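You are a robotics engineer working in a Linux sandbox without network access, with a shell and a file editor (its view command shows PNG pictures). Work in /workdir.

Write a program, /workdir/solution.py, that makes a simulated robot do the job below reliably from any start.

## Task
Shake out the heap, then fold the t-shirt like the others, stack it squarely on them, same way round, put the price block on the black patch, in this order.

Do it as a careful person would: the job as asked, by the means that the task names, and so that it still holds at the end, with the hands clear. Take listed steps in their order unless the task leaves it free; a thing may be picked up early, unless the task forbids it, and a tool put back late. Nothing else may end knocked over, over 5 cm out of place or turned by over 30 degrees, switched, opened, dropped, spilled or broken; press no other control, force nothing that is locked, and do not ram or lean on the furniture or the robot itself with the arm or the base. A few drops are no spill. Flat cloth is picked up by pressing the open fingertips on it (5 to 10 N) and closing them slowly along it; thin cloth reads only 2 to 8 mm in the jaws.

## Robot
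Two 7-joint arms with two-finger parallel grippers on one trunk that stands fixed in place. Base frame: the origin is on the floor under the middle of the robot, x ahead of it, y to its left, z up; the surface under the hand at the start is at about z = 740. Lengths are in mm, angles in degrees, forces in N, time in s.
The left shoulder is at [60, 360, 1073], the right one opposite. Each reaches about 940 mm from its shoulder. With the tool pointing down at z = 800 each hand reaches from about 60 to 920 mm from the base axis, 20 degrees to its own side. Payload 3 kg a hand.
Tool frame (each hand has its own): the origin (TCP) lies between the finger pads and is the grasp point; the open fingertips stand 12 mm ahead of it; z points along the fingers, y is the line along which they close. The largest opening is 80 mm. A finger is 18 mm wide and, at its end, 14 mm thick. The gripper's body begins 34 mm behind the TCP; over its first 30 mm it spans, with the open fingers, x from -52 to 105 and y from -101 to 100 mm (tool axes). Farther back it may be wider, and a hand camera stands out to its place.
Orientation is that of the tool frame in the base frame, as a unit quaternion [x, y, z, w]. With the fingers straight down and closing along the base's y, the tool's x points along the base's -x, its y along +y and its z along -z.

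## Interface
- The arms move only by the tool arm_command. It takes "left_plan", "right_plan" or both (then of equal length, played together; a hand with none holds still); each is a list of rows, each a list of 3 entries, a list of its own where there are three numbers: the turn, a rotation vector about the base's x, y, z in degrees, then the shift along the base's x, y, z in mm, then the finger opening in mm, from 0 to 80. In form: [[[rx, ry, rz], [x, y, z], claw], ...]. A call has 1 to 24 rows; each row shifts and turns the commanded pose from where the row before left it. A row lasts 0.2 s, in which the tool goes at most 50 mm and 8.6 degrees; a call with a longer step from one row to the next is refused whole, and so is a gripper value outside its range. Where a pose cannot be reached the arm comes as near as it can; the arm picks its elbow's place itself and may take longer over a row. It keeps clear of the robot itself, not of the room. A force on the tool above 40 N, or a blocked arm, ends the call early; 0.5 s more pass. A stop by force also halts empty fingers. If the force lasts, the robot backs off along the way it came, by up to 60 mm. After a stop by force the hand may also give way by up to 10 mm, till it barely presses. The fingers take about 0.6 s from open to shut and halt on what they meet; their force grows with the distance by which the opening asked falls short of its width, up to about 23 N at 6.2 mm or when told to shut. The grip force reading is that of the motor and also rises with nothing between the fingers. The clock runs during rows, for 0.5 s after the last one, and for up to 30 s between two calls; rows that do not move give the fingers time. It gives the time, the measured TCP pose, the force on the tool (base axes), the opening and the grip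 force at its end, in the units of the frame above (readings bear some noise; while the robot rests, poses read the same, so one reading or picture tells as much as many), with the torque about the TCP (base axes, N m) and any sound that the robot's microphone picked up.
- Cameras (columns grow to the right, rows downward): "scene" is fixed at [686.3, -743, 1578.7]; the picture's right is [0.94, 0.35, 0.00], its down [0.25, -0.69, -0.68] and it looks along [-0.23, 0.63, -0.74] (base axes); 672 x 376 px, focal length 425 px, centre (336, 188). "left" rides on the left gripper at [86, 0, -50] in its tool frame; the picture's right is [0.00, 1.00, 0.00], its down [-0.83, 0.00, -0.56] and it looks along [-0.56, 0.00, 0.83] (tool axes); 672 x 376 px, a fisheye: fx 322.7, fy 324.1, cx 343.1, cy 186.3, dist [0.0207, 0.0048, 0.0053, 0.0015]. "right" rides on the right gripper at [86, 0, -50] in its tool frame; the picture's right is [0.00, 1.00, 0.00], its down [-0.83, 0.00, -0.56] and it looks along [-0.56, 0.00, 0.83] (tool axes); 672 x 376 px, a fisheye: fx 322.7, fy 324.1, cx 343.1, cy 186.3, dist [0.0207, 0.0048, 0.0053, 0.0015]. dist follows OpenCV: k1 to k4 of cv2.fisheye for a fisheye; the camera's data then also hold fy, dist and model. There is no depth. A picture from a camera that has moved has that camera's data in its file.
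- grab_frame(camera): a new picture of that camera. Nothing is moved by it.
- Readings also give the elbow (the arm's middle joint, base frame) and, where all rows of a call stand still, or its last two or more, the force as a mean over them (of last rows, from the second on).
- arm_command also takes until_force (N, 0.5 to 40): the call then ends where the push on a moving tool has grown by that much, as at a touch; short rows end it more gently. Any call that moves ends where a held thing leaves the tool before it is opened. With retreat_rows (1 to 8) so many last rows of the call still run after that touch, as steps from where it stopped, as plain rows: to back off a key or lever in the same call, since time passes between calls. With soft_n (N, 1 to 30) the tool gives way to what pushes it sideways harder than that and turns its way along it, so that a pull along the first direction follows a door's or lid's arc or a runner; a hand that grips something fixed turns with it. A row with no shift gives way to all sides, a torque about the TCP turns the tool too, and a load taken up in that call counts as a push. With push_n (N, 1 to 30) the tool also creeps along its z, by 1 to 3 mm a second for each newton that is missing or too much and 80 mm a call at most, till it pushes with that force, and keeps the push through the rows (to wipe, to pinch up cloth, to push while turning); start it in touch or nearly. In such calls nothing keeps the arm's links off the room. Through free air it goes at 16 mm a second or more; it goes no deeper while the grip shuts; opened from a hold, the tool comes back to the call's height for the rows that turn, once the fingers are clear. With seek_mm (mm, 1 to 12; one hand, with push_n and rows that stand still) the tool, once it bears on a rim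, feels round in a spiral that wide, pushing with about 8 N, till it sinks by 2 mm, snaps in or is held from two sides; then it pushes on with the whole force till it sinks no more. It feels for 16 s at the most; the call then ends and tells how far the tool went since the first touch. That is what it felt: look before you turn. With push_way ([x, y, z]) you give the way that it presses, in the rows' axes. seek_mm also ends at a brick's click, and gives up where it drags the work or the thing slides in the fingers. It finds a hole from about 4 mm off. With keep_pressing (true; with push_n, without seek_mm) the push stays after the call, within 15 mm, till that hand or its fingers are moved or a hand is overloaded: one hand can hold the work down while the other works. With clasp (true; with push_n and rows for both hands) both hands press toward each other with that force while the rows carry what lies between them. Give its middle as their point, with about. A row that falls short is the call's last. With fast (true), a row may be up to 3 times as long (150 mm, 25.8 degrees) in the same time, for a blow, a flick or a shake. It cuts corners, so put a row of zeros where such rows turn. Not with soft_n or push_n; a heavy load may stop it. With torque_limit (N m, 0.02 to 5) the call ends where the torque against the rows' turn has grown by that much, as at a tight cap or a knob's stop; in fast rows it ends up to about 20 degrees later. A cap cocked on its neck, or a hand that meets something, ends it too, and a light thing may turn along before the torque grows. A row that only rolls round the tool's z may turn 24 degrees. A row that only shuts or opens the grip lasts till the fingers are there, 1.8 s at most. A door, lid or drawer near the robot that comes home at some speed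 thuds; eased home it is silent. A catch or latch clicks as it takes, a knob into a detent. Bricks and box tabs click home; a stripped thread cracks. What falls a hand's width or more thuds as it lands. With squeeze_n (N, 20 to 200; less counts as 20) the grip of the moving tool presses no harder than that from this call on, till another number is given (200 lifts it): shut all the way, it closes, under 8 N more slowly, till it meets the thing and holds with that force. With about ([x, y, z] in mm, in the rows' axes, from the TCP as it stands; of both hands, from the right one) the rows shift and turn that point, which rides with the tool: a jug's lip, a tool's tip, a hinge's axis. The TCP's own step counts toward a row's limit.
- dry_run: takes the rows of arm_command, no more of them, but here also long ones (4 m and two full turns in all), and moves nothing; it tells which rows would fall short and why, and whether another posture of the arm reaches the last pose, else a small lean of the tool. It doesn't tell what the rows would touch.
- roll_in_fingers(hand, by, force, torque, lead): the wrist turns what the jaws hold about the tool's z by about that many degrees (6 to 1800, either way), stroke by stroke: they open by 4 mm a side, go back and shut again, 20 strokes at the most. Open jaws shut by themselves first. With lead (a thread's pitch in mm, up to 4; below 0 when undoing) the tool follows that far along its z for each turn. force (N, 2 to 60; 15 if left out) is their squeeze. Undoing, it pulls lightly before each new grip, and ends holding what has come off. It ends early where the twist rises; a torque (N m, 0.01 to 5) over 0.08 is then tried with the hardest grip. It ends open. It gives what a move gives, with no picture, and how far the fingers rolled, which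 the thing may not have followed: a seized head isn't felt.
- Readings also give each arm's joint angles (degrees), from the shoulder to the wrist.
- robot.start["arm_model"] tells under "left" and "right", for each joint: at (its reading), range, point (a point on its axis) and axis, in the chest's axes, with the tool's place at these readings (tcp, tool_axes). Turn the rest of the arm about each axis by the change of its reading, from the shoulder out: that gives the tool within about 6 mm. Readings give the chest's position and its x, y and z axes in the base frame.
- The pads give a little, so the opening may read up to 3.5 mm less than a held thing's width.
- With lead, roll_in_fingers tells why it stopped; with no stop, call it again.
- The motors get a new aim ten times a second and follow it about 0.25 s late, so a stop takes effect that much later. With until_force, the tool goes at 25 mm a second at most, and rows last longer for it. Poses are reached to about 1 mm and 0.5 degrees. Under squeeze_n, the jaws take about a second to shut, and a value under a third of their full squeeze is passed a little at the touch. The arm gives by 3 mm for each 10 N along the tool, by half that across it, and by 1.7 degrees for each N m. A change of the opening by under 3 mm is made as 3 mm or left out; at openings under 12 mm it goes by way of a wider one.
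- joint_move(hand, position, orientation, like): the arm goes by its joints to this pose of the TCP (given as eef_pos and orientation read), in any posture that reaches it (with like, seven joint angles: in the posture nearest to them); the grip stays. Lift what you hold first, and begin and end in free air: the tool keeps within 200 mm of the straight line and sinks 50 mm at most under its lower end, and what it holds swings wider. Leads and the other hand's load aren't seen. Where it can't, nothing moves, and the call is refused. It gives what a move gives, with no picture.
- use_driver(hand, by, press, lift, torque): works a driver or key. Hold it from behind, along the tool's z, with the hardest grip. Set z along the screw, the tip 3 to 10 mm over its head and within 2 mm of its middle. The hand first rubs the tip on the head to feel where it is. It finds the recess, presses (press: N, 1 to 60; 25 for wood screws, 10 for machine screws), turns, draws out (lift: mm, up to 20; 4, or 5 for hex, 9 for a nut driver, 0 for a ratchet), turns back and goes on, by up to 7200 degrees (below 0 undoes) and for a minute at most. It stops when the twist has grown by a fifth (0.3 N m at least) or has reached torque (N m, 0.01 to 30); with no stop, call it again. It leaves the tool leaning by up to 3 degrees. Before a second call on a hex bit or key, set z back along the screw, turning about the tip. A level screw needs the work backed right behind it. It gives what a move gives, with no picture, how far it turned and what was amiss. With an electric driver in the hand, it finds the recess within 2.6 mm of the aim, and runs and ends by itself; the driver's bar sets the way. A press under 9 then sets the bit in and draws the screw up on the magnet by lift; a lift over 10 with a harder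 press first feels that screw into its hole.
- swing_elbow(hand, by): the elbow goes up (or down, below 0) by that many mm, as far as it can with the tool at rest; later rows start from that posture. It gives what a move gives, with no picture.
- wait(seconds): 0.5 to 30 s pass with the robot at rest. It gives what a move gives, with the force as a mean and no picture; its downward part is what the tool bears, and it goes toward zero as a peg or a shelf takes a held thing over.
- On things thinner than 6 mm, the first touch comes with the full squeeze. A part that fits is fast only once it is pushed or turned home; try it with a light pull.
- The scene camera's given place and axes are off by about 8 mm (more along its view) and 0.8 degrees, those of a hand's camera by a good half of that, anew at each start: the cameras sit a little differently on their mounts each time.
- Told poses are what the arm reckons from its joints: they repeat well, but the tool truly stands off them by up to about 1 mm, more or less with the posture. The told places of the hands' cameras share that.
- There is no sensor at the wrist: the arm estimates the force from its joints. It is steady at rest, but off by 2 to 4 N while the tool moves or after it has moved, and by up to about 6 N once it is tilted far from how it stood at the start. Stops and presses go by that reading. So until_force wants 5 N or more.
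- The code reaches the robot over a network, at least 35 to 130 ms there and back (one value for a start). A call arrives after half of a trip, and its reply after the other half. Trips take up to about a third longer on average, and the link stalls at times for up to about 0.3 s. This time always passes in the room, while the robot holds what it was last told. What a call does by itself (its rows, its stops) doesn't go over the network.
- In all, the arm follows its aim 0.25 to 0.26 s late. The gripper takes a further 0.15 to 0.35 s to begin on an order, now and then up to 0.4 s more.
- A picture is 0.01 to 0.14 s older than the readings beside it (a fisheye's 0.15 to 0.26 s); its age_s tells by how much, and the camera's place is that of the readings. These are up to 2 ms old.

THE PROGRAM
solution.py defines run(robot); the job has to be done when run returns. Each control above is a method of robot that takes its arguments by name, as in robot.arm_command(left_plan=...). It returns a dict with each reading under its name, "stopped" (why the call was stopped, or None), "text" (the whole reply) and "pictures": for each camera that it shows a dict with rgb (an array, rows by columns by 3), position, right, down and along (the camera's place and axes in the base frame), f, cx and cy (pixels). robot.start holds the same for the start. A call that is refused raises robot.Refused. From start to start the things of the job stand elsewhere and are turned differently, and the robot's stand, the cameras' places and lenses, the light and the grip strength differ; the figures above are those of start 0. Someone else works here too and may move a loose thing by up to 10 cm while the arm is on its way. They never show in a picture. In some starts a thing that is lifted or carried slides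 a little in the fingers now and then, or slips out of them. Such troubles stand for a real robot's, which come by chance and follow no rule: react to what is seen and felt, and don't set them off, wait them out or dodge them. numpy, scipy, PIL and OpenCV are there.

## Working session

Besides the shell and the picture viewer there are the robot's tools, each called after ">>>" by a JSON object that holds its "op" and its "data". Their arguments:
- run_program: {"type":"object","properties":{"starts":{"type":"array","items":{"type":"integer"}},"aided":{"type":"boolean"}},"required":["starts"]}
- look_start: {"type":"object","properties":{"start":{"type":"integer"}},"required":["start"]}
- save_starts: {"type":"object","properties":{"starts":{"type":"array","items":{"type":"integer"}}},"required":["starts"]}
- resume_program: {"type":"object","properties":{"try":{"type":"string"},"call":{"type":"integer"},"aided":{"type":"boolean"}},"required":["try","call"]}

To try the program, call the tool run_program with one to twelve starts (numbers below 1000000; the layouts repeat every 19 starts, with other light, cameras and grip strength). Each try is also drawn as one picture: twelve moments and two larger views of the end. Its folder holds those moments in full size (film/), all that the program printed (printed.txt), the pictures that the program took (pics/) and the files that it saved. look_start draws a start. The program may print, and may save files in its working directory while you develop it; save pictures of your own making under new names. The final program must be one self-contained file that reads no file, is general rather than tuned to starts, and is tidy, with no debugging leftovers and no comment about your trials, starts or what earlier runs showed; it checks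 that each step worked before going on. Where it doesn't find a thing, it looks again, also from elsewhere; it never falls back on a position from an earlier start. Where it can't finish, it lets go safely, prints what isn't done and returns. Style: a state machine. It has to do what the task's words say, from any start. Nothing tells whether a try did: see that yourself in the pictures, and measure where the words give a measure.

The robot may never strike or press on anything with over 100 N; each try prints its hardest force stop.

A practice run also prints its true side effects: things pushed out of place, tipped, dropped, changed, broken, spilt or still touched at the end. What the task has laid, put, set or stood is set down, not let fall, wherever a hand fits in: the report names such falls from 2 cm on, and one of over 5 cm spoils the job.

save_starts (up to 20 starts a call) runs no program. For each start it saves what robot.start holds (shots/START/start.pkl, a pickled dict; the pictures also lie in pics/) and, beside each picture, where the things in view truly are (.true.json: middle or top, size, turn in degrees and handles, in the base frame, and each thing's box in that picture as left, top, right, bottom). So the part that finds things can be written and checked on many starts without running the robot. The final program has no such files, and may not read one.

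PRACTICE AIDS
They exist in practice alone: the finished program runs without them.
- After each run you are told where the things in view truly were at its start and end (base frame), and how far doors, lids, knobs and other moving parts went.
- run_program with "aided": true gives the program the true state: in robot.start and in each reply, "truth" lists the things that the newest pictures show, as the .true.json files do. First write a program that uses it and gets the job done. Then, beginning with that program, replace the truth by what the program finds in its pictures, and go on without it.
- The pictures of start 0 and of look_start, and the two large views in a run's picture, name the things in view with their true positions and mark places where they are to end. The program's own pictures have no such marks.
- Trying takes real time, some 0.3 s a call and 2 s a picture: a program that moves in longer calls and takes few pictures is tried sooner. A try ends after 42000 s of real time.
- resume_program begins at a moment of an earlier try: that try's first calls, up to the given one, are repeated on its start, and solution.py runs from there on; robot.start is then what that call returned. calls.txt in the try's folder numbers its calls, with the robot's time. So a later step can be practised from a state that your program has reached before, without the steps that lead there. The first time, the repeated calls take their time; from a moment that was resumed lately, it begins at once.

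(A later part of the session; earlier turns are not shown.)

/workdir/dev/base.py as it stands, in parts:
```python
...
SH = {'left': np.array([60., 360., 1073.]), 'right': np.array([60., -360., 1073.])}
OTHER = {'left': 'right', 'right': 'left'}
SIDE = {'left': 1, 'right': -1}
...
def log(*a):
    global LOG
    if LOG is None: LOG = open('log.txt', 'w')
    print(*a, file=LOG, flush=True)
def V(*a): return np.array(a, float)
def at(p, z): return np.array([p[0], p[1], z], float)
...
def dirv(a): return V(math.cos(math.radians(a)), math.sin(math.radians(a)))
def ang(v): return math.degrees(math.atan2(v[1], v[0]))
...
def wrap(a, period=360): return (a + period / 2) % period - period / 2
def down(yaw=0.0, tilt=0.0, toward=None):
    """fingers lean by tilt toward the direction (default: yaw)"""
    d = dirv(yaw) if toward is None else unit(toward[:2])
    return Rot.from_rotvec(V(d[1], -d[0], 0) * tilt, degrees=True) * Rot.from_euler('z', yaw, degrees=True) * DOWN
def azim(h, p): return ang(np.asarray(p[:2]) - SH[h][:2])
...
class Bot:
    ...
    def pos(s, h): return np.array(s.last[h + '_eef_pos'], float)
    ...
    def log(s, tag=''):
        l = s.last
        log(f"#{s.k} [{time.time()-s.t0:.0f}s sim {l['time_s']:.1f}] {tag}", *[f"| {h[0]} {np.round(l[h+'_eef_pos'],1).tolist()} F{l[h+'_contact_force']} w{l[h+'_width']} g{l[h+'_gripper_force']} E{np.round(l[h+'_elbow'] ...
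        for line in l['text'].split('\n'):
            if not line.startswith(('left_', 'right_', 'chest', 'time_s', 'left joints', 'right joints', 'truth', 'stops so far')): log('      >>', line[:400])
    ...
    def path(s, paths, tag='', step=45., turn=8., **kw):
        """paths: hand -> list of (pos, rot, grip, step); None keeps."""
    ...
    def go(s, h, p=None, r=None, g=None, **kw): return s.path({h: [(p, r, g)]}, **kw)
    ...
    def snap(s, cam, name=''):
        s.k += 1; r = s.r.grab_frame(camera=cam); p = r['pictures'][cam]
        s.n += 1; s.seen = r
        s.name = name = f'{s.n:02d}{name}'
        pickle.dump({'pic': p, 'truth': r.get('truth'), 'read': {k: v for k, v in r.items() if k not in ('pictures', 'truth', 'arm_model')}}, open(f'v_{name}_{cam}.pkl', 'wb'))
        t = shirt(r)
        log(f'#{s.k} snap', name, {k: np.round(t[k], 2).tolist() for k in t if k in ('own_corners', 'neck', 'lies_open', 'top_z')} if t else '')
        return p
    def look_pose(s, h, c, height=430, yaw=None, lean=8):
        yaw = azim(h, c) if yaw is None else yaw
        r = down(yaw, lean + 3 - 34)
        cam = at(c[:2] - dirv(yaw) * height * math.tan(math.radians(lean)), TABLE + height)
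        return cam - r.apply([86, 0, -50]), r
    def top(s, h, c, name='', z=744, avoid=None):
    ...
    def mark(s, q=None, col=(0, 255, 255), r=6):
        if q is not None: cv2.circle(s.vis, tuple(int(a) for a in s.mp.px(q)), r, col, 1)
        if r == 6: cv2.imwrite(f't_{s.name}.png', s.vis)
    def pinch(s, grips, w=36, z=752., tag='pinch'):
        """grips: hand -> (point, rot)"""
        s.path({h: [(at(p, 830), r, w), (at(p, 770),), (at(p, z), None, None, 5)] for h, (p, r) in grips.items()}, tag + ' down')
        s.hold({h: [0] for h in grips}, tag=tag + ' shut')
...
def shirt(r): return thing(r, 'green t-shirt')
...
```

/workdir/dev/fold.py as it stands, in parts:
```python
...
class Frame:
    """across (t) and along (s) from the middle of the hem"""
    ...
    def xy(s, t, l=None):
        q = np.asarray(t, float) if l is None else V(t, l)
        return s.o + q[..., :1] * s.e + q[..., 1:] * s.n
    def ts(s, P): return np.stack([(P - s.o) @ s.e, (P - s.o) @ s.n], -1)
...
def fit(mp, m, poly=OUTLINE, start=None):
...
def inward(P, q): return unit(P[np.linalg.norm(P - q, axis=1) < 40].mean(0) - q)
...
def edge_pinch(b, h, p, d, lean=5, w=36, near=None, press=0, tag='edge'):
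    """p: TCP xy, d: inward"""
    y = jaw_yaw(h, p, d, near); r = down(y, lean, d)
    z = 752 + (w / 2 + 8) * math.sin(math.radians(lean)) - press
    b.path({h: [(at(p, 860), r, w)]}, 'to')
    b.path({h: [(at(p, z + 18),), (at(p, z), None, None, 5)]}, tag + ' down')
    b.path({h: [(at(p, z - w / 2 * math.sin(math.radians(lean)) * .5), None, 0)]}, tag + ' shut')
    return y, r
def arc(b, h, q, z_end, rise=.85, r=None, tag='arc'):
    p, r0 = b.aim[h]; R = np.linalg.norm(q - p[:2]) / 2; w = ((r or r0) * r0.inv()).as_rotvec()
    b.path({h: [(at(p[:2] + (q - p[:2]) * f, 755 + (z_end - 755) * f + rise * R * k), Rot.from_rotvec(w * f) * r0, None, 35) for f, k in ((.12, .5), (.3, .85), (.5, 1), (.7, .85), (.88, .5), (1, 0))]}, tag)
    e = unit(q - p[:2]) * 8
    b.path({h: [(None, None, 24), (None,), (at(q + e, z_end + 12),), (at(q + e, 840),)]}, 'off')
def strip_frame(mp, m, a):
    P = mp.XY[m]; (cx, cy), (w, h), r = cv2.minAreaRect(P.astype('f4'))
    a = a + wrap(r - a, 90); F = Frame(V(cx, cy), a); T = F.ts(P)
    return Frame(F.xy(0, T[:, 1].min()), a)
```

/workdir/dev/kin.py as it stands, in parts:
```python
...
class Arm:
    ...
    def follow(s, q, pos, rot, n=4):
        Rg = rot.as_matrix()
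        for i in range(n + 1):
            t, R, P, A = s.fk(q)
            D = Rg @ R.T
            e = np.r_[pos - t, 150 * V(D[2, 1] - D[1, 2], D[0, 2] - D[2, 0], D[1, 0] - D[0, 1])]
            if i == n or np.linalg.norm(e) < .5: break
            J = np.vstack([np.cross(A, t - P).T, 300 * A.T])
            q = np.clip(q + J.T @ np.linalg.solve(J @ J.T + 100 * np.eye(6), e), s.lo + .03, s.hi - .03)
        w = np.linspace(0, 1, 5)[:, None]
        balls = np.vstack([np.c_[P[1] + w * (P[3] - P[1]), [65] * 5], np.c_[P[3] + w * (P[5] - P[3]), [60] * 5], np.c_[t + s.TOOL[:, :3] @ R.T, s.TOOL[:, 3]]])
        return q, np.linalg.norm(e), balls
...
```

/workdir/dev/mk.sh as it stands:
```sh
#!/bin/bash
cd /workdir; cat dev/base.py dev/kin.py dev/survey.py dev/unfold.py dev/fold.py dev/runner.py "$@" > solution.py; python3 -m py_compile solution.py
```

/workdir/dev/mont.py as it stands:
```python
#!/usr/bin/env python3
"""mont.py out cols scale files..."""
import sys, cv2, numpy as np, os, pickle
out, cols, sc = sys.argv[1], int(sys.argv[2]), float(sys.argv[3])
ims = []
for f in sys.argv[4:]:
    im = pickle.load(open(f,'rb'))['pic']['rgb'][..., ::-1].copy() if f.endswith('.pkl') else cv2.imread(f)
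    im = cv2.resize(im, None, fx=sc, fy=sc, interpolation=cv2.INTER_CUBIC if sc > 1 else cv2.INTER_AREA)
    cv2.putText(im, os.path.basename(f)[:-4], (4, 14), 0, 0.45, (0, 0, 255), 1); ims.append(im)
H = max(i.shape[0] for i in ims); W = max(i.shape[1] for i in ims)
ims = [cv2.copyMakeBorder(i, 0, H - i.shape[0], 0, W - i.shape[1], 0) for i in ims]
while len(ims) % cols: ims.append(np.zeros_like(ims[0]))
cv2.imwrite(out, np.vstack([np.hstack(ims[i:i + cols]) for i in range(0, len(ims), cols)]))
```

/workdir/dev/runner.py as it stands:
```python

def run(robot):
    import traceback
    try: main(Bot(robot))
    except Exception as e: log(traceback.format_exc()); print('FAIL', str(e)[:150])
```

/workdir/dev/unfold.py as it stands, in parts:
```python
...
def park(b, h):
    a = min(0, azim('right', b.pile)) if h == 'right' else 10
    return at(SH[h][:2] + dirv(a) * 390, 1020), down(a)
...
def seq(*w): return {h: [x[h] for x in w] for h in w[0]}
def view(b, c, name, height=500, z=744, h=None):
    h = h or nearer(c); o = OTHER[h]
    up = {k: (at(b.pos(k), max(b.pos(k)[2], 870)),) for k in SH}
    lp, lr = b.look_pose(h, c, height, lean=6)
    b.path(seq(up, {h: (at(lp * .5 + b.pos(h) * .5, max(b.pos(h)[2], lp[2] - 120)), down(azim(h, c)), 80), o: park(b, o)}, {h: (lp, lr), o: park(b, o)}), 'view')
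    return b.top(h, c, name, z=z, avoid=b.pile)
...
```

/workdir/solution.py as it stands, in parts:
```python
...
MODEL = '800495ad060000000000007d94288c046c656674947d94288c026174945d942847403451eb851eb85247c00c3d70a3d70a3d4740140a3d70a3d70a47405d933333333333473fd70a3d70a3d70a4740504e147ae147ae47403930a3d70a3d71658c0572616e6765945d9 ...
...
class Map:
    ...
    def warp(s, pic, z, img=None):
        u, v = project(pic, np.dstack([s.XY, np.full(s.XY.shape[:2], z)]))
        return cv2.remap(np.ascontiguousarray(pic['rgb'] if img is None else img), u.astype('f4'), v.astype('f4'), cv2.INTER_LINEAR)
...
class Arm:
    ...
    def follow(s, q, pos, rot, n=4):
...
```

View /tmp/a.png

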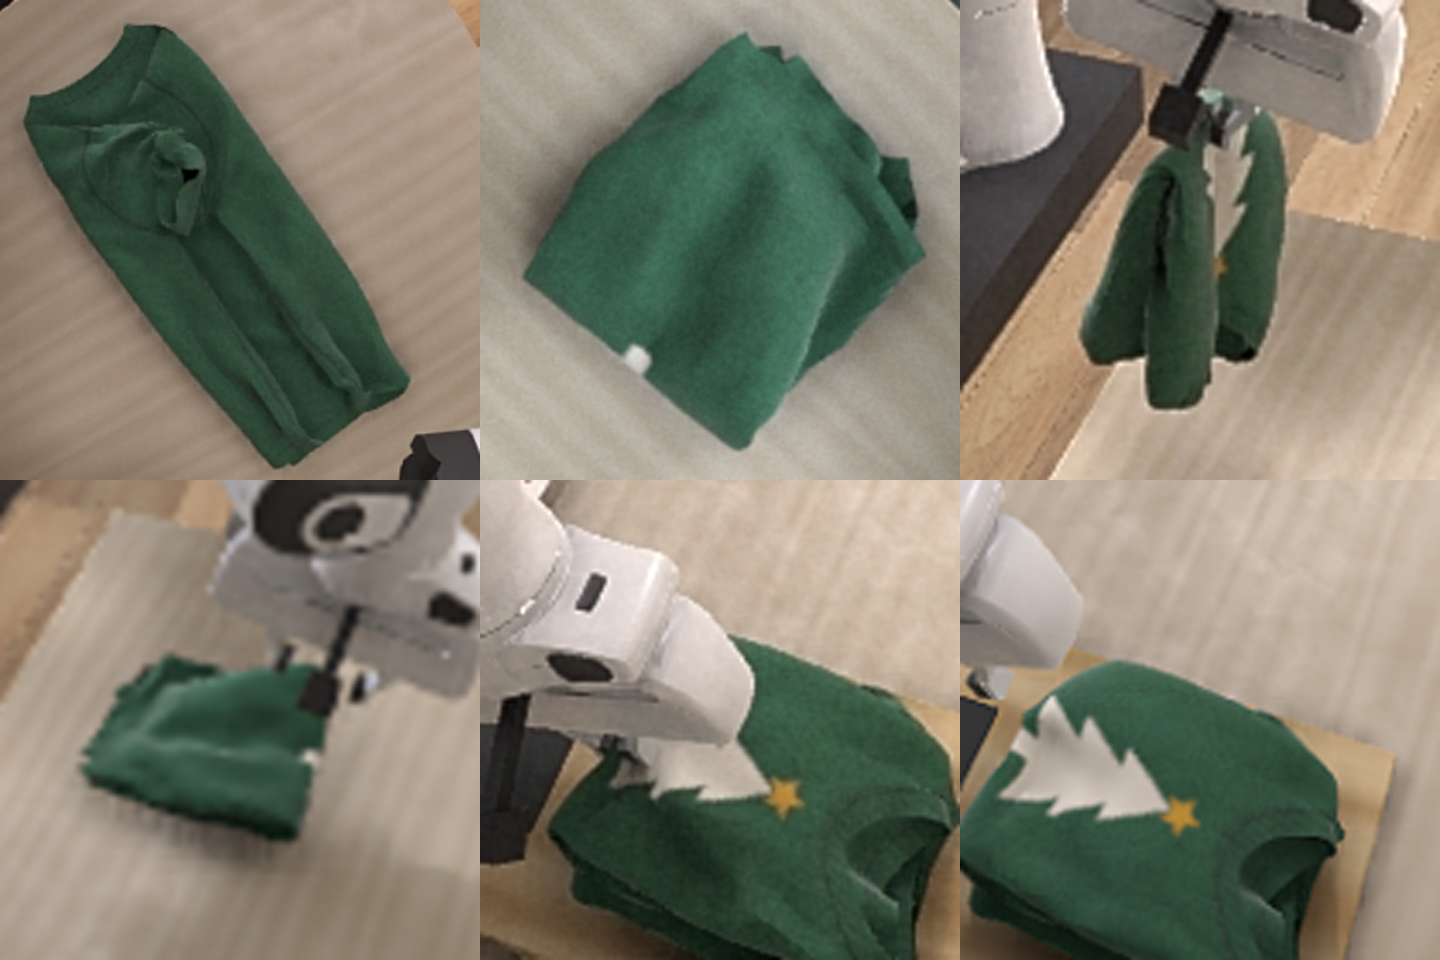

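```bash
cd /workdir
python3 - <<'EOF'
import json,glob,numpy as np,math
for s in range(19):
    T={}
    for f in glob.glob(f'shots/{s}/pics/*.true.json'):
        for t in json.load(open(f))['things']:
            k=t['name']
            if k=='folded green t-shirt': k+='T' if t['centre'][2]>772 else 'B'
            T[k]=t
    p=T.get('folded green t-shirtT'); 
    if not p: print(s,list(T)); continue
    c=np.array(p['centre'][:2]); a=(p['yaw']+90+90)%180-90; n=np.array([math.cos(math.radians(a)),math.sin(math.radians(a))]); l=np.array([-n[1],n[0]])
    R=np.array([60,-360]);L=np.array([60,360]); D=lambda q,S:int(np.linalg.norm(q-S))
    bl=T.get('price block',{}).get('centre'); pt=T.get('black patch',{}).get('top')
    print(s,c,a,'az',int(math.degrees(math.atan2(*(c-R)[::-1]))),'R: near',D(c-100*n,R),'far',D(c+100*n,R),'nr',D(c-100*n-90*l,R),'fl',D(c+100*n+90*l,R),'r',D(c-90*l,R),'L: nl',D(c-100*n+90*l,L),'fl',D(c+100*n+90*l,L),'blk',bl and bl[:2],T.get('price block',{}).get('yaw'),'patch',pt and pt[:2],T.get('black patch',{}).get('yaw'))
EOF
```

```text
0 [ 578. -417.] 1.0 az -6 R: near 422 far 620 nr 445 fl 617 r 539 L: nl 804 fl 921 blk [343.0, -235.0] -92.0 patch [413.0, -412.0] -90.0
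1 ['green t-shirt', 'price block', 'black patch']
2 [ 499. -553.] -7.0 az -23 R: near 384 far 576 nr 425 fl 561 r 512 L: nl 884 fl 1000 blk [315.0, -329.0] -98.0 patch [337.0, -526.0] -98.0
3 ['green t-shirt', 'price block', 'black patch']
4 [ 913. -210.] 52.0 az 9 R: near 794 far 942 nr 862 fl 890 r 928 L: nl 933 fl 949 blk [648.0, -203.0] -49.0 patch [805.0, -335.0] -39.0
5 ['green t-shirt', 'price block', 'black patch']
6 [ 505. -435.] -5.0 az -9 R: near 351 far 551 nr 371 fl 552 r 467 L: nl 781 fl 902 blk [303.0, -232.0] -89.0 patch [341.0, -415.0] -96.0
7 [ 569. -448.] -5.0 az -9 R: near 416 far 616 nr 435 fl 616 r 531 L: nl 823 fl 953 blk [366.0, -252.0] -103.0 patch [405.0, -427.0] -96.0
8 [ 936. -188.] 37.0 az 11 R: near 803 far 983 nr 851 fl 951 r 935 L: nl 915 fl 993 blk [631.0, -215.0] -20.0 patch [800.0, -281.0] -54.0
9 ['green t-shirt', 'price block', 'black patch']
10 ['green t-shirt', 'price block', 'black patch']
11 [ 548. -461.] 7.0 az -11 R: near 404 far 593 nr 448 fl 576 r 534 L: nl 834 fl 921 blk [296.0, -247.0] -76.0 patch [383.0, -473.0] -84.0
12 [ 568. -460.] -3.0 az -11 R: near 418 far 616 nr 443 fl 612 r 537 L: nl 834 fl 957 blk [370.0, -248.0] -96.0 patch [404.0, -445.0] -94.0
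13 [ 557. -467.] 0.0 az -12 R: near 411 far 606 nr 443 fl 597 r 534 L: nl 837 fl 948 blk [359.0, -289.0] -106.0 patch [392.0, -460.0] -91.0
14 [ 524. -461.] -3.0 az -12 R: near 376 far 573 nr 404 fl 568 r 497 L: nl 814 fl 930 blk [294.0, -251.0] -108.0 patch [360.0, -447.0] -94.0
15 [ 925. -181.] 56.0 az 11 R: near 814 far 957 nr 884 fl 902 r 948 L: nl 931 fl 939 blk [647.0, -201.0] -23.0 patch [827.0, -314.0] -35.0
16 ['green t-shirt', 'price block', 'black patch', 'desk lamp', 'top left craft chest drawer']
17 ['green t-shirt', 'price block', 'black patch', 'pine display board']
18 [891. -64.] 42.0 az 19 R: near 790 far 975 nr 832 fl 948 r 920 L: nl 815 fl 893 blk [629.0, -55.0] -34.0 patch [764.0, -170.0] -49.0
```

```bash
cd /workdir; cat > dev/e13.py <<'EOF'

def main(b):
    h = 'left'
    def side(name):
        b.go(h, V(560, 215, 830), down(-90, -1) * Rot.from_euler('y', 0, degrees=True), 80)
    b.go(h, V(600, 60, 950), down(0), 0)
    for p in ((745, 85), (758, 18), (480, 50), (500, 20), (520, 40)):
        b.path({h: [(at(p, 820),), (at(p, 785),), (at(p, 757), None, None, 6), (None,), (None,), (None,)]}, 'press')
        b.path({h: [(at(p, 820),), (None,), (None,)]}, 'up'); b.snap(h)
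    b.go(h, *b.look_pose(h, V(570, 40), 350, lean=6), 80); b.top(h, V(570, 40), 'after')
EOF
dev/mk.sh dev/e13.py
```

```text
(no output)
```

>>> {"op": "resume_program", "data": {"try": "010_start0", "call": 74, "aided": true}}

```text
start 0: the program ran to its end; ended at 172 s after 18 calls; force stops 0; side effects: none; picture: runs/014_start0/film.png
truly, at the start (base frame, mm): green t-shirt middle [748.0, 158.0, 775.0], its own corners (two of the hem, then the upper outer ends) [[649.0, 172.0, 742.0], [728.0, 127.0, 741.0], [791.0, 66.0, 741.0], [750.0, 262.0, 741.0]], the middle of its top edge [853.0, 161.0, 748.0], 23% lying open; price block middle [343.0, -235.0, 755.0], turned -92.0 degrees; black patch top [413.0, -412.0, 754.0], turned -90.0 degrees; folded green t-shirt middle [578.0, -417.0, 782.0], turned -89.0 degrees; pine display board middle [533.0, -413.0, 747.0], turned -90.0 degrees; folded green t-shirt middle [584.0, -411.0, 762.0], turned -92.0 degrees
truly, at the end (base frame, mm): green t-shirt middle [568.0, 42.0, 748.0], its own corners (two of the hem, then the upper outer ends) [[750.0, 83.0, 760.0], [758.0, 20.0, 757.0], [484.0, 60.0, 769.0], [503.0, 17.0, 751.0]], the middle of its top edge [392.0, 34.0, 742.0], 49% lying open; price block middle [343.0, -235.0, 755.0], turned -92.0 degrees; black patch top [413.0, -412.0, 754.0], turned -90.0 degrees; folded green t-shirt middle [578.0, -417.0, 782.0], turned -89.0 degrees; pine display board middle [533.0, -413.0, 747.0], turned -90.0 degrees; folded green t-shirt middle [584.0, -411.0, 762.0], turned -92.0 degrees
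```

```bash
cd /workdir; R=runs/014_start0; grep -v ' up ' $R/log.txt | cut -c1-180 | sed 's/| r .*//'; python3 dev/mont.py /tmp/b.png 3 .7 $R/v_*.pkl
```

```text
#1 [1s sim 147.7]  | l [600.7, 59.1, 951.0] F[1.4, 1.5, 1.1] w0.0 g18.4 E[228, 282, 1342] 
#2 [22s sim 151.1] press | l [745.9, 84.4, 758.5] F[2.3, -0.5, 3.6] w0.0 g18.5 E[355, 255, 1166] 
#4 snap 01 {'top_z': 786.0, 'own_corners': [[750.0, 83.0, 760.0], [758.0, 18.0, 767.0], [476.0, 54.0, 771.0], [503.0, 16.0, 747.0]], 'lies_open': 0.49, 'neck': [392.0, 34.0, 742.0]
#5 [55s sim 155.3] press | l [757.9, 17.4, 758.6] F[1.7, -1.0, 4.1] w0.0 g18.2 E[355, 225, 1111] 
#7 snap 02 {'top_z': 786.0, 'own_corners': [[750.0, 83.0, 760.0], [758.0, 19.0, 757.0], [476.0, 54.0, 771.0], [503.0, 16.0, 747.0]], 'lies_open': 0.49, 'neck': [392.0, 34.0, 742.0]
#8 [83s sim 160.6] press | l [481.2, 49.2, 760.6] F[-0.4, 2.1, 8.1] w0.0 g17.9 E[259, 240, 1303] 
#10 snap 03 {'top_z': 783.0, 'own_corners': [[750.0, 83.0, 760.0], [758.0, 20.0, 757.0], [481.0, 57.0, 767.0], [502.0, 16.0, 747.0]], 'lies_open': 0.49, 'neck': [392.0, 34.0, 742.0
#11 [122s sim 164.6] press | l [500.9, 19.1, 759.5] F[1.7, 1.6, 5.7] w0.0 g18.4 E[267, 228, 1288] 
#13 snap 04 {'top_z': 779.0, 'own_corners': [[750.0, 83.0, 760.0], [758.0, 20.0, 757.0], [483.0, 59.0, 768.0], [502.0, 17.0, 750.0]], 'lies_open': 0.49, 'neck': [392.0, 34.0, 742.0
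#14 [161s sim 168.7] press | l [520.9, 39.3, 760.5] F[0.6, 1.9, 6.9] w0.0 g18.3 E[273, 237, 1287] 
#16 snap 05 {'top_z': 771.0, 'own_corners': [[750.0, 83.0, 760.0], [758.0, 20.0, 757.0], [484.0, 60.0, 769.0], [503.0, 17.0, 751.0]], 'lies_open': 0.49, 'neck': [392.0, 34.0, 742.0
#17 [176s sim 172.0]  | l [587.2, 28.4, 1009.0] F[1.6, 1.1, -0.1] w79.8 g0.0 E[279, 251, 1290] 
#18 snap 06after {'top_z': 771.0, 'own_corners': [[750.0, 83.0, 760.0], [758.0, 20.0, 757.0], [484.0, 60.0, 769.0], [503.0, 17.0, 751.0]], 'lies_open': 0.49, 'neck': [392.0, 34.0, 
```

```bash
cd /workdir
cat > dev/e14.py <<'EOF'

def over(b, h, p):
    b.path(seq({k: (at(b.pos(k), max(b.pos(k)[2], 870)),) for k in SH}, {h: (at(p * .5 + b.pos(h)[:2] * .5, 950), down(azim(h, p))), OTHER[h]: park(b, OTHER[h])}), 'over')
def main(b):
    b.C, b.a, b.pile = V(530, -10), 0, V(507, -560); h0 = max(SH, key=lambda h: b.pos(h)[2]); v = dirv(b.a + 90)
    mp, m, w = b.top(h0, b.C, 'flat', avoid=b.pile)
    F, s = fit(mp, m); log('fit', F.o, F.a, s); c = F.xy(0, 195)
    for sg in (1, -1):
        P = mp.XY[m]; T = F.ts(P)
        h = 'left' if (F.e * sg) @ v > 0 else 'right'
        q = P[np.argmax(sg * T[:, 0] + .3 * T[:, 1] - 1e3 * (T[:, 1] < 180))]; d = inward(P, q); p = q + d * 10
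        t, l = F.ts(p); tg = F.xy(2 * sg * 96 - t, l); log(F.ts(p), F.ts(tg))
        over(b, h, p); edge_pinch(b, h, p, -sg * F.e, 3); arc(b, h, tg, 764, .9)
    mp, m, w = view(b, c, 'sleeves', h=h, height=450)
    for sg in (-1, 1):
        P = mp.XY[m]; T = F.ts(P)
        h = 'left' if (F.e * sg) @ v > 0 else 'right'
        q = P[np.argmax(sg * T[:, 0] - .2 * T[:, 1] - 1e3 * (T[:, 1] > 150))]; d = inward(P, q); p = q + d * 10
        tg = F.xy(sg * 50, 16); log(F.ts(p), F.ts(tg))
        over(b, h, p); edge_pinch(b, h, p, d, 3); arc(b, h, tg, 762, .75)
        mp, m, w = view(b, c, 'hem', h=h, height=450)
EOF
dev/mk.sh dev/e14.py
```

```text
(no output)
```

>>> {"op": "resume_program", "data": {"try": "008_start2", "call": 30, "aided": true}}

```text
start 2: the program ran to its end; ended at 114 s after 25 calls; force stops 0; side effects: none; picture: runs/015_start2/film.png
truly, at the start (base frame, mm): green t-shirt middle [664.0, 80.0, 775.0], its own corners (two of the hem, then the upper outer ends) [[580.0, 27.0, 742.0], [669.0, 44.0, 741.0], [756.0, 38.0, 741.0], [599.0, 161.0, 741.0]], the middle of its top edge [743.0, 150.0, 748.0], 23% lying open; price block middle [315.0, -329.0, 755.0], turned -98.0 degrees; black patch top [337.0, -526.0, 754.0], turned -98.0 degrees; folded green t-shirt middle [499.0, -553.0, 782.0], turned -97.0 degrees; pine display board middle [455.0, -543.0, 747.0], turned -98.0 degrees; folded green t-shirt middle [504.0, -549.0, 762.0], turned -99.0 degrees
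truly, at the end (base frame, mm): green t-shirt middle [492.0, 17.0, 748.0], its own corners (two of the hem, then the upper outer ends) [[312.0, -80.0, 744.0], [308.0, 27.0, 753.0], [585.0, 6.0, 756.0], [582.0, 64.0, 751.0]], the middle of its top edge [669.0, 43.0, 742.0], 58% lying open; price block middle [315.0, -329.0, 755.0], turned -98.0 degrees; black patch top [337.0, -526.0, 754.0], turned -98.0 degrees
FAIL edge down: right cannot reach row 1 [309. -96. 771.] e=8 q=[ 30.  17.   7. 159. -43.   2. 117.]
```

```bash
cd /workdir; R=runs/015_start2; grep -E 'snap|shut|^\[|fit|Error|>>' $R/log.txt | cut -c1-200; python3 dev/mont.py /tmp/a.png 4 1.1 $R/t_*.png
```

```text
#1 snap 01flat {'top_z': 770.0, 'own_corners': [[326.0, -137.0, 752.0], [289.0, 123.0, 750.0], [575.0, 228.0, 741.0], [623.0, -181.0, 754.0]], 'lies_open': 0.97, 'neck': [679.0, 48.0, 742.0]}
fit [303.31098355 -13.20389878] 7.6 0.9555892333541989
[216.14767045 292.99397807] [-24.14767045 292.99397807]
#5 [42s sim 70.6] edge shut | l [443.8, 427.7, 1019.4] F[-0.6, -0.1, 0.1] w40.0 g0.1 E[0, 402, 1391] | r [624.1, -189.5, 754.7] F[1.4, 1.9, 6.4] w2.2 g37.3 E[329, -372, 1258]
[-204.36045086  296.85282022] [ 12.36045086 296.85282022]
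#11 [157s sim 84.1] edge shut | l [570.7, 228.6, 754.4] F[0.6, 0.1, 3.2] w2.5 g36.8 E[281, 273, 1297] | r [416.4, -520.9, 1019.3] F[-0.3, -1.8, -0.3] w24.1 g0.1 E[24, -316, 1394]
#15 snap 02sleeves {'top_z': 768.0, 'own_corners': [[323.0, -85.0, 744.0], [300.0, 68.0, 749.0], [600.0, 4.0, 757.0], [593.0, 61.0, 750.0]], 'lies_open': 0.59, 'neck': [679.0, 41.0, 742.0]}
[-97.67529149   8.37858988] [-50.  16.]
#19 [288s sim 100.2] edge shut | l [299.9, 82.7, 756.4] F[-2.0, -1.7, 9.9] w3.2 g36.7 E[178, 218, 1342] | r [416.8, -520.2, 1019.1] F[-0.4, 0.0, 0.4] w24.1 g0.1 E[24, -316, 1395]
#23 snap 03hem {'top_z': 773.0, 'own_corners': [[312.0, -80.0, 744.0], [308.0, 27.0, 753.0], [585.0, 6.0, 756.0], [582.0, 64.0, 751.0]], 'lies_open': 0.58, 'neck': [669.0, 43.0, 742.0]}
[82.52811309 -5.30093981] [50. 16.]
    if e > 6: raise RuntimeError(f'{tag}: {h} cannot reach row {i} {cur[h][0].round()} e={e:.0f} q={np.degrees(q[h]).round()}')
RuntimeError: edge down: right cannot reach row 1 [309. -96. 771.] e=8 q=[ 30.  17.   7. 159. -43.   2. 117.]
```

View /tmp/a.png

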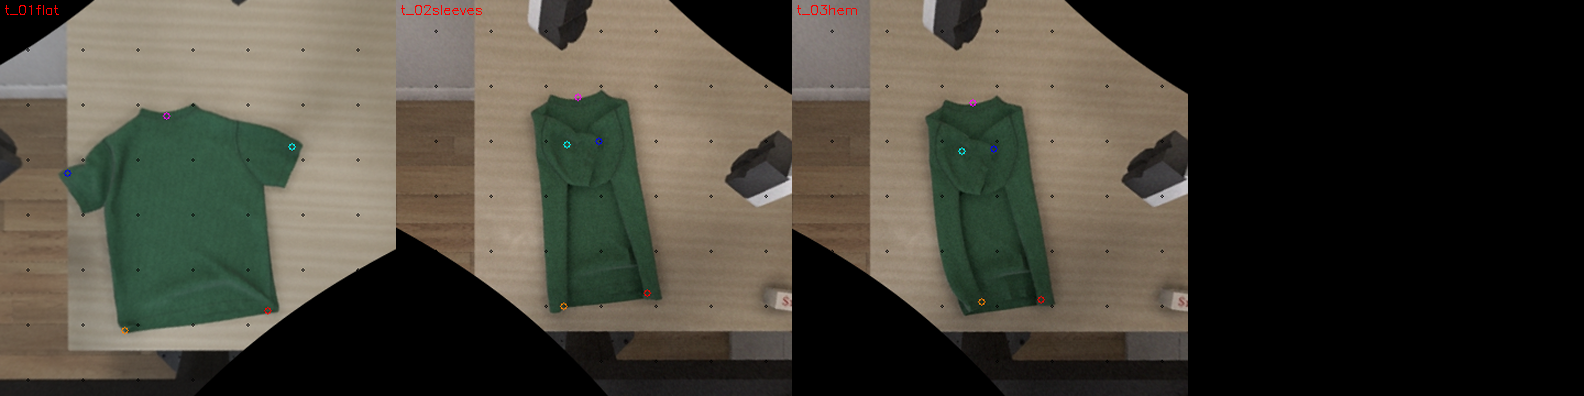

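```bash
cd /workdir
R=runs/015_start2; python3 - <<'EOF'
import pickle,cv2,numpy as np,sys
sys.path.insert(0,'.')
from solution import *
out=[]
for f,c in (('runs/015_start2/v_01flat_right.pkl',(500,20)),('runs/015_start2/v_02sleeves_left.pkl',(500,20)),('runs/009_start0/v_01flat_left.pkl',(560,40))):
    d=pickle.load(open(f,'rb')); mp=Map(V(*c),250,1.0); im=mp.warp(d['pic'],746)[...,::-1]
    out.append(np.clip(im.astype('f4')*1.6,0,255).astype('u1'))
cv2.imwrite('/tmp/a.png',np.hstack(out))
EOF
```

```text
(no output)
```

View /tmp/a.png

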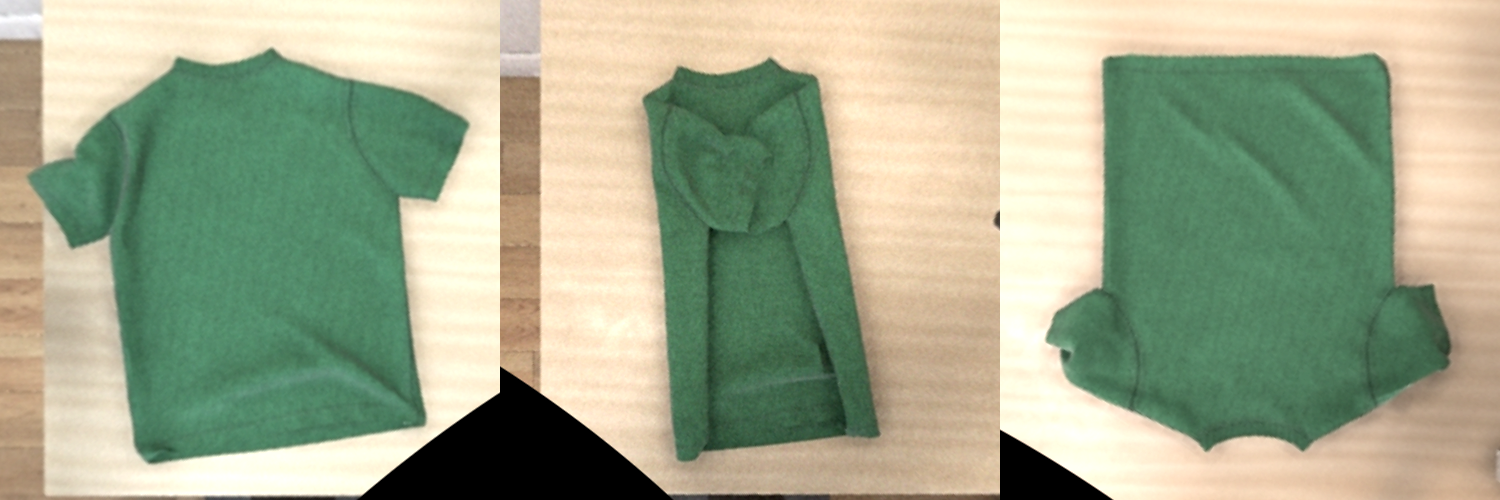

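```bash
cd /workdir; python3 - <<'EOF'
s=open('dev/kin.py').read()
s=s.replace("q = np.clip(q + J.T @ np.linalg.solve(J @ J.T + 100 * np.eye(6), e), s.lo + .03, s.hi - .03)",
"dq = J.T @ np.linalg.solve(J @ J.T + 400 * np.eye(6), e)\n            q = np.clip(q + dq / max(1, np.abs(dq).max() / .2), s.lo + .03, s.hi - .03)")
open('dev/kin.py','w').write(s)
EOF
cat > dev/e15.py <<'EOF'

def main(b):
    b.C, b.a, b.pile = V(530, -10), 0, V(507, -560); h0 = max(SH, key=lambda h: b.pos(h)[2]); v = dirv(b.a + 90)
    mp, m, w = b.top(h0, b.C, 'strip', avoid=b.pile, z=748)
    F = strip_frame(mp, m, 8); P = mp.XY[m]; T = F.ts(P); L = T[:, 1].max(); log(F.o, F.a, L, np.ptp(T[:, 0]))
    t0 = T[T[:, 1] < 60, 0].mean(); t1 = T[(T[:, 1] > L - 120) & (T[:, 1] < L - 40), 0].mean()
    h = 'left'; s = T[np.abs(T[:, 0] - t0) < 8, 1].min() + 10; p = F.xy(t0, s)
    b.go(h, V(400, 50, 950), down(-60))
    edge_pinch(b, h, p, F.n, 3, near=-80); assert b.last[h + '_width'] > 1
    arc(b, h, F.xy(t1, L - 28), 772)
    mp, m, w = view(b, F.xy(0, 280), 'packet', h='right', height=350, z=758)
    G = strip_frame(mp, m, F.a); T = G.ts(mp.XY[m]); log(G.o, G.a, np.ptp(T, axis=0), T.mean(0))
    h = 'right'; p = G.xy(T[:, 0].mean(), 12); b.mark(p)
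    y, r = edge_pinch(b, h, p, G.n, 10, 50, near=90); assert b.last[h + '_width'] > 1
    b.path({h: [(at(p + G.n * 190 * f, 755 + 190 * k), down(y), None, 35) for f, k in ((.1, .4), (.3, .7), (.6, .92), (.8, 1.1), (.7, 1.4))]}, 'lift')
    b.snap('scene', 'hang')
    Q = Frame(V(499, -553) - dirv(-7) * 100, -7); y = Q.a - 90
    b.path({h: [(V(590, -250, 1020), down(0)), (at(Q.xy(0, 195), 1020), down(y))]}, 'carry'); b.snap('scene', 'over')
    b.path({h: [(at(Q.xy(0, s), z), None, None, 25) for s, z in ((195, 975), (165, 950), (105, 905), (50, 855), (15, 815))]}, 'lay'); b.snap(h, 'laid')
    b.path({h: [(None, None, 30), (None,), (at(Q.xy(0, 5), 835),), (at(Q.xy(0, 5), 900),)]}, 'off')
    b.go(h, *b.look_pose(h, Q.xy(0, 100), 380, lean=6), 80)
    b.top(h, Q.xy(0, 100), 'pile', z=810); log(shirt(b.seen))
EOF
dev/mk.sh dev/e15.py; sed -n 45p runs/015_start2/calls.txt
```

```text
45 92.6 s grab_frame
```

>>> {"op": "resume_program", "data": {"try": "015_start2", "call": 45, "aided": true}}

```text
start 2: the program ran to its end; ended at 139 s after 22 calls; force stops 0; side effects: none; picture: runs/016_start2/film.png
truly, at the start (base frame, mm): green t-shirt middle [664.0, 80.0, 775.0], its own corners (two of the hem, then the upper outer ends) [[580.0, 27.0, 742.0], [669.0, 44.0, 741.0], [756.0, 38.0, 741.0], [599.0, 161.0, 741.0]], the middle of its top edge [743.0, 150.0, 748.0], 23% lying open; price block middle [315.0, -329.0, 755.0], turned -98.0 degrees; black patch top [337.0, -526.0, 754.0], turned -98.0 degrees; folded green t-shirt middle [499.0, -553.0, 782.0], turned -97.0 degrees; pine display board middle [455.0, -543.0, 747.0], turned -98.0 degrees; folded green t-shirt middle [504.0, -549.0, 762.0], turned -99.0 degrees
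truly, at the end (base frame, mm): green t-shirt middle [474.0, -552.0, 809.0], its own corners (two of the hem, then the upper outer ends) [[549.0, -531.0, 798.0], [543.0, -646.0, 802.0], [486.0, -517.0, 814.0], [484.0, -583.0, 810.0]], the middle of its top edge [566.0, -568.0, 802.0], 27% lying open; price block middle [315.0, -329.0, 755.0], turned -98.0 degrees; black patch top [337.0, -526.0, 754.0], turned -98.0 degrees; folded green t-shirt middle [499.0, -553.0, 782.0], turned -97.0 degrees; folded green t-shirt middle [504.0, -549.0, 762.0], turned -99.0 degrees; pine display board middle [455.0, -543.0, 747.0], turned -98.0 degrees
```

```bash
cd /workdir; R=runs/016_start2; grep -E 'snap|shut|^\[|^\{|fit|Error|>>' $R/log.txt | cut -c1-330;  python3 dev/mont.py /tmp/a.png 3 .8 $R/v_0[2-9]*.pkl
```

```text
#1 snap 01strip {'top_z': 768.0, 'own_corners': [[323.0, -85.0, 744.0], [300.0, 68.0, 749.0], [600.0, 4.0, 757.0], [593.0, 61.0, 750.0]], 'lies_open': 0.59, 'neck': [679.0, 41.0, 742.0]}
[301.08297155  -9.12228953] 7.594643592834473 386.4467181104668 201.02101817722854
#5 [30s sim 99.2] edge shut | l [316.9, -8.7, 754.2] F[-0.3, -1.3, 4.5] w2.5 g36.9 E[184, 191, 1323] | r [416.7, -520.2, 1019.3] F[-0.7, -0.7, 0.7] w24.1 g0.1 E[23, -316, 1394]
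#9 snap 02packet {'top_z': 797.0, 'own_corners': [[596.0, 84.0, 788.0], [640.0, 65.0, 768.0], [596.0, 2.0, 752.0], [587.0, 61.0, 746.0]], 'lies_open': 0.28, 'neck': [671.0, 41.0, 742.0]}
[490.89396832  21.03358157] 5.355824947357178 [199.37575387 188.61045874] [ 2.22541737 89.50644179]
#12 [129s sim 116.9] edge shut | l [442.4, 428.3, 1019.6] F[-0.7, -0.1, 0.1] w24.5 g0.0 E[-1, 400, 1391] | r [503.6, 19.4, 758.9] F[0.9, -0.7, 6.0] w5.9 g37.2 E[313, -276, 1261]
#14 snap 03hang {'top_z': 1028.0, 'own_corners': [[688.0, 4.0, 832.0], [644.0, 98.0, 840.0], [634.0, 3.0, 934.0], [643.0, 58.0, 932.0]], 'lies_open': 0.13, 'neck': [626.0, 29.0, 844.0]}
#17 snap 04over {'top_z': 1027.0, 'own_corners': [[554.0, -529.0, 819.0], [562.0, -627.0, 835.0], [610.0, -540.0, 932.0], [584.0, -586.0, 930.0]], 'lies_open': 0.13, 'neck': [620.0, -569.0, 844.0]}
#19 snap 05laid {'top_z': 841.0, 'own_corners': [[547.0, -532.0, 801.0], [542.0, -643.0, 806.0], [483.0, -517.0, 814.0], [481.0, -582.0, 808.0]], 'lies_open': 0.25, 'neck': [565.0, -569.0, 809.0]}
#22 snap 06pile {'top_z': 842.0, 'own_corners': [[549.0, -531.0, 798.0], [543.0, -646.0, 802.0], [486.0, -517.0, 814.0], [484.0, -583.0, 810.0]], 'lies_open': 0.27, 'neck': [566.0, -568.0, 802.0]}
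{'name': 'green t-shirt', 'centre': [474.0, -552.0, 809.0], 'corners': [[390.0, -631.0, 806.0], [536.0, -653.0, 806.0], [569.0, -492.0, 802.0], [434.0, -456.0, 819.0]], 'top_z': 842.0, 'own_corners': [[549.0, -531.0, 798.0], [543.0, -646.0, 802.0], [486.0, -517.0, 814.0], [484.0, -583.0, 810.0]], 'lies_open': 0.27, 'neck': [566.
```

View /tmp/a.png

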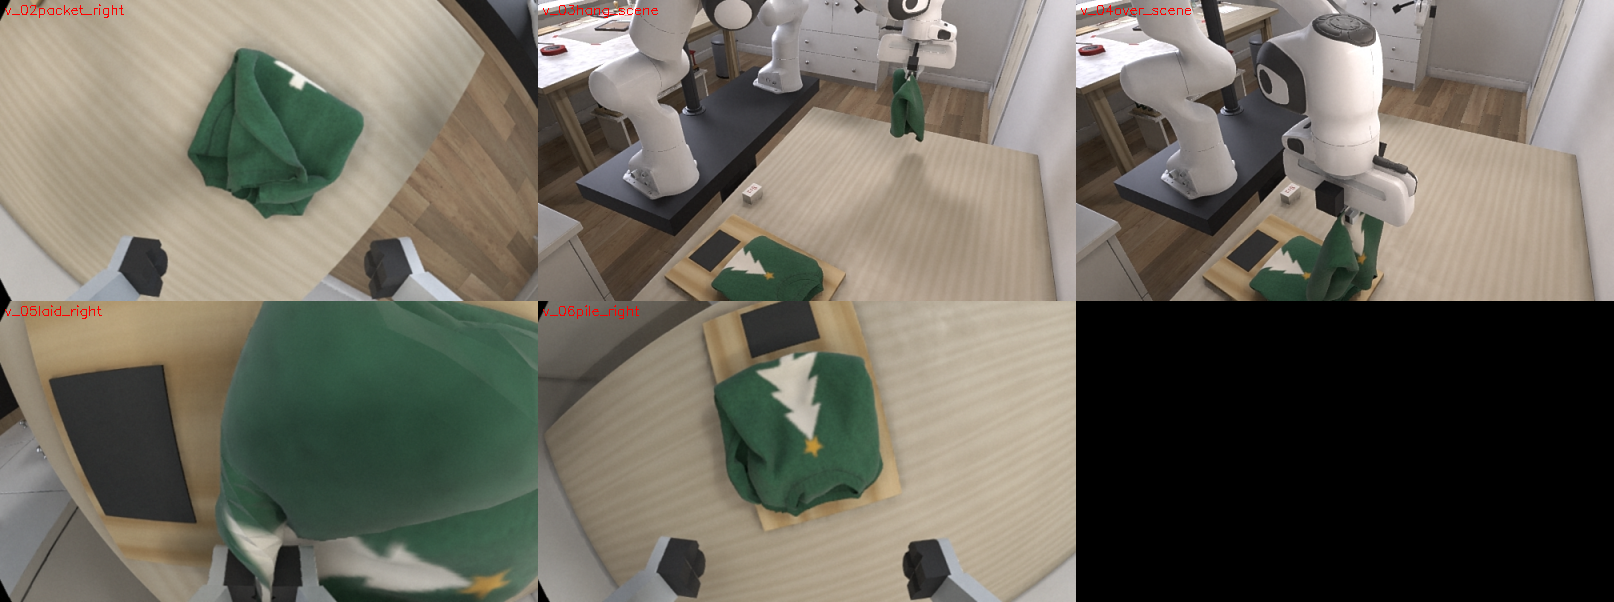

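```bash
cd /workdir
python3 - <<'EOF'
s=open('/workdir/dev/e15.py').read()
a=s.index("    h = 'left'; s = T["); z=s.index("    mp, m, w = view(b, F.xy(0, 280)")
new='''    g = {}
    for sg in (-1, 1):
        h = 'left' if (F.e * sg) @ v > 0 else 'right'
        t = (sg * T[T[:, 1] < 40, 0]).max() - 12; s = T[np.abs(T[:, 0] - sg * t) < 6, 1].min() + 11
        lean = -F.e * sg * 12 + F.n * 5; y = ang(v) - 90; y = y + wrap(F.a - y, 180) - 90 * SIDE[h]
        g[h] = (F.xy(sg * t, s), down(y, np.linalg.norm(lean), lean), F.xy(t1 + sg * 82, L - 45)); log(t, s)
    b.path(seq({h: (at(g[h][0] + F.n * 100 + v * SIDE[h] * 80, 950), g[h][1], 36) for h in SH}), 'to')
    b.pinch({h: (g[h][0], g[h][1]) for h in SH}, z=755)
    paths = {}
    for h, (p, r, q) in g.items():
        R = np.linalg.norm(q - p) / 2
        paths[h] = [(at(p + (q - p) * f, 755 + 17 * f + .85 * R * k), None, None, 35) for f, k in ((.12, .45), (.3, .82), (.5, 1), (.7, .85), (.88, .5), (1, 0))]
    b.path(paths, 'half')
    b.path({h: [(None, None, 24), (None,), (at(g[h][2] + F.n * 8, 790),), (at(g[h][2] + F.n * 8, 850),), (at(g[h][2] + v * SIDE[h] * 80, 900),)] for h in SH}, 'off')
'''
s=s[:a]+new+s[z:]
s=s.replace("((195, 975), (165, 950), (105, 905), (50, 855), (15, 815))","((205, 985), (180, 962), (115, 912), (55, 858), (15, 815))").replace("Q.xy(0, 195), 1020","Q.xy(0, 205), 1030")
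open('/workdir/dev/e16.py','w').write(s)
EOF
dev/mk.sh dev/e16.py
```

```text
(no output)
```

>>> {"op": "resume_program", "data": {"try": "015_start2", "call": 45, "aided": true}}

```text
start 2: the program ran to its end; ended at 97 s after 2 calls; force stops 0; side effects: none; picture: runs/017_start2/film.png
truly, at the start (base frame, mm): green t-shirt middle [664.0, 80.0, 775.0], its own corners (two of the hem, then the upper outer ends) [[580.0, 27.0, 742.0], [669.0, 44.0, 741.0], [756.0, 38.0, 741.0], [599.0, 161.0, 741.0]], the middle of its top edge [743.0, 150.0, 748.0], 23% lying open; price block middle [315.0, -329.0, 755.0], turned -98.0 degrees; black patch top [337.0, -526.0, 754.0], turned -98.0 degrees; folded green t-shirt middle [499.0, -553.0, 782.0], turned -97.0 degrees; pine display board middle [455.0, -543.0, 747.0], turned -98.0 degrees; folded green t-shirt middle [504.0, -549.0, 762.0], turned -99.0 degrees
truly, at the end (base frame, mm): green t-shirt middle [502.0, 15.0, 747.0], its own corners (two of the hem, then the upper outer ends) [[323.0, -85.0, 744.0], [300.0, 68.0, 749.0], [600.0, 4.0, 757.0], [593.0, 61.0, 750.0]], the middle of its top edge [679.0, 41.0, 742.0], 59% lying open; price block middle [315.0, -329.0, 755.0], turned -98.0 degrees; black patch top [337.0, -526.0, 754.0], turned -98.0 degrees; folded green t-shirt middle [499.0, -553.0, 782.0], turned -97.0 degrees; pine display board middle [455.0, -543.0, 747.0], turned -98.0 degrees; folded green t-shirt middle [504.0, -549.0, 762.0], turned -99.0 degrees
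FAIL pinch down: arms meet in row 6
```

```bash
cd /workdir; R=runs/017_start2; grep -E 'snap|shut|^\[|^\{|fit|Error|>>|gap' $R/log.txt | cut -c1-230;  python3 dev/mont.py /tmp/a.png 3 .8 $R/v_0[2-9]*.pkl
```

```text
#1 snap 01strip {'top_z': 768.0, 'own_corners': [[323.0, -85.0, 744.0], [300.0, 68.0, 749.0], [600.0, 4.0, 757.0], [593.0, 61.0, 750.0]], 'lies_open': 0.59, 'neck': [679.0, 41.0, 742.0]}
[301.08297162  -9.12229003] 7.594643592834473 386.7110455584077 201.02101817722857
    if least < 5: raise RuntimeError(f'{tag}: arms meet in row {i}')
RuntimeError: pinch down: arms meet in row 6Traceback (most recent call last):
  File "/workdir/dev/mont.py", line 7, in <module>
    im = pickle.load(open(f,'rb'))['pic']['rgb'][..., ::-1].copy() if f.endswith('.pkl') else cv2.imread(f)
                     ~~~~^^^^^^^^
FileNotFoundError: [Errno 2] No such file or directory: 'runs/017_start2/v_0[2-9]*.pkl'
```

```bash
cd /workdir; sed -n 3,6p runs/017_start2/log.txt | cut -c1-250; python3 - <<'EOF'
import sys; sys.path.insert(0,'.')
from solution import *
M=pickle.loads(bytes.fromhex(MODEL)); A={h:Arm(M[h],V(0,0,1073)) for h in SH}
for x,sep,lean in ((315,176,12),(380,176,12),(380,176,5),(420,176,12),(720,170,12)):
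    B={};Q={}
    for h in SH:
        q=A[h].q0.copy(); p0,R0=A[h].tcp,Rot.from_matrix(A[h].R); l=V(5,-SIDE[h]*lean); r=down(7-90*SIDE[h],np.linalg.norm(l),l); p=V(x,-9+SIDE[h]*sep/2,755)
        w=(r*R0.inv()).as_rotvec()
        for f in np.linspace(0,1,20): q,e,B[h]=A[h].follow(q,p0+(p-p0)*f,Rot.from_rotvec(w*f)*R0,8)
        Q[h]=np.degrees(q).round(),round(e)
    a,b=B['left'],B['right']; D=np.linalg.norm(a[:,None,:3]-b[None,:,:3],axis=2)-a[:,None,3]-b[None,:,3]
    print(x,Q,D.min().round(),np.unravel_index(D.argmin(),D.shape))
EOF
```

```text
88.51052843660737 11.000000710714703
88.5104897406212 11.528654895881857
#2 [4s sim 97.2] to | l [399.0, 172.2, 950.0] F[-1.2, 1.2, -0.1] w36.2 g0.1 E[49, 404, 1396] | r [423.2, -162.6, 950.2] F[0.0, 0.1, 0.7] w36.2 g0.0 E[54, -347, 1399]
Traceback (most recent call last):
315 {'left': (array([ 25.,  25.,  22., 161.,  14., -17., -53.]), 0), 'right': (array([  51.,   24.,    5.,  144.,  124.,    1., -166.]), 0)} 70.0 (np.int64(10), np.int64(9))
380 {'left': (array([ 22.,  27.,  18., 154.,   6., -10., -53.]), 0), 'right': (array([ 15.,  27.,  27., 154.,  28., -12., -88.]), 0)} 103.0 (np.int64(14), np.int64(14))
380 {'left': (array([ 36.,  24.,   0., 151., -21.,  -3., -26.]), 0), 'right': (array([ 35.,  24.,  -0., 153., -21.,  -4., -41.]), 0)} 87.0 (np.int64(14), np.int64(14))
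420 {'left': (array([ 19.,  28.,  16., 148.,   3.,  -6., -53.]), 0), 'right': (array([ 15.,  28.,  20., 150.,  17.,  -7., -81.]), 0)} 103.0 (np.int64(14), np.int64(14))
720 {'left': (array([  8.,  54.,  16.,  90.,  -6.,  29., -61.]), 0), 'right': (array([  6.,  53.,  17.,  92.,  -6.,  28., -76.]), 0)} 97.0 (np.int64(14), np.int64(14))
```

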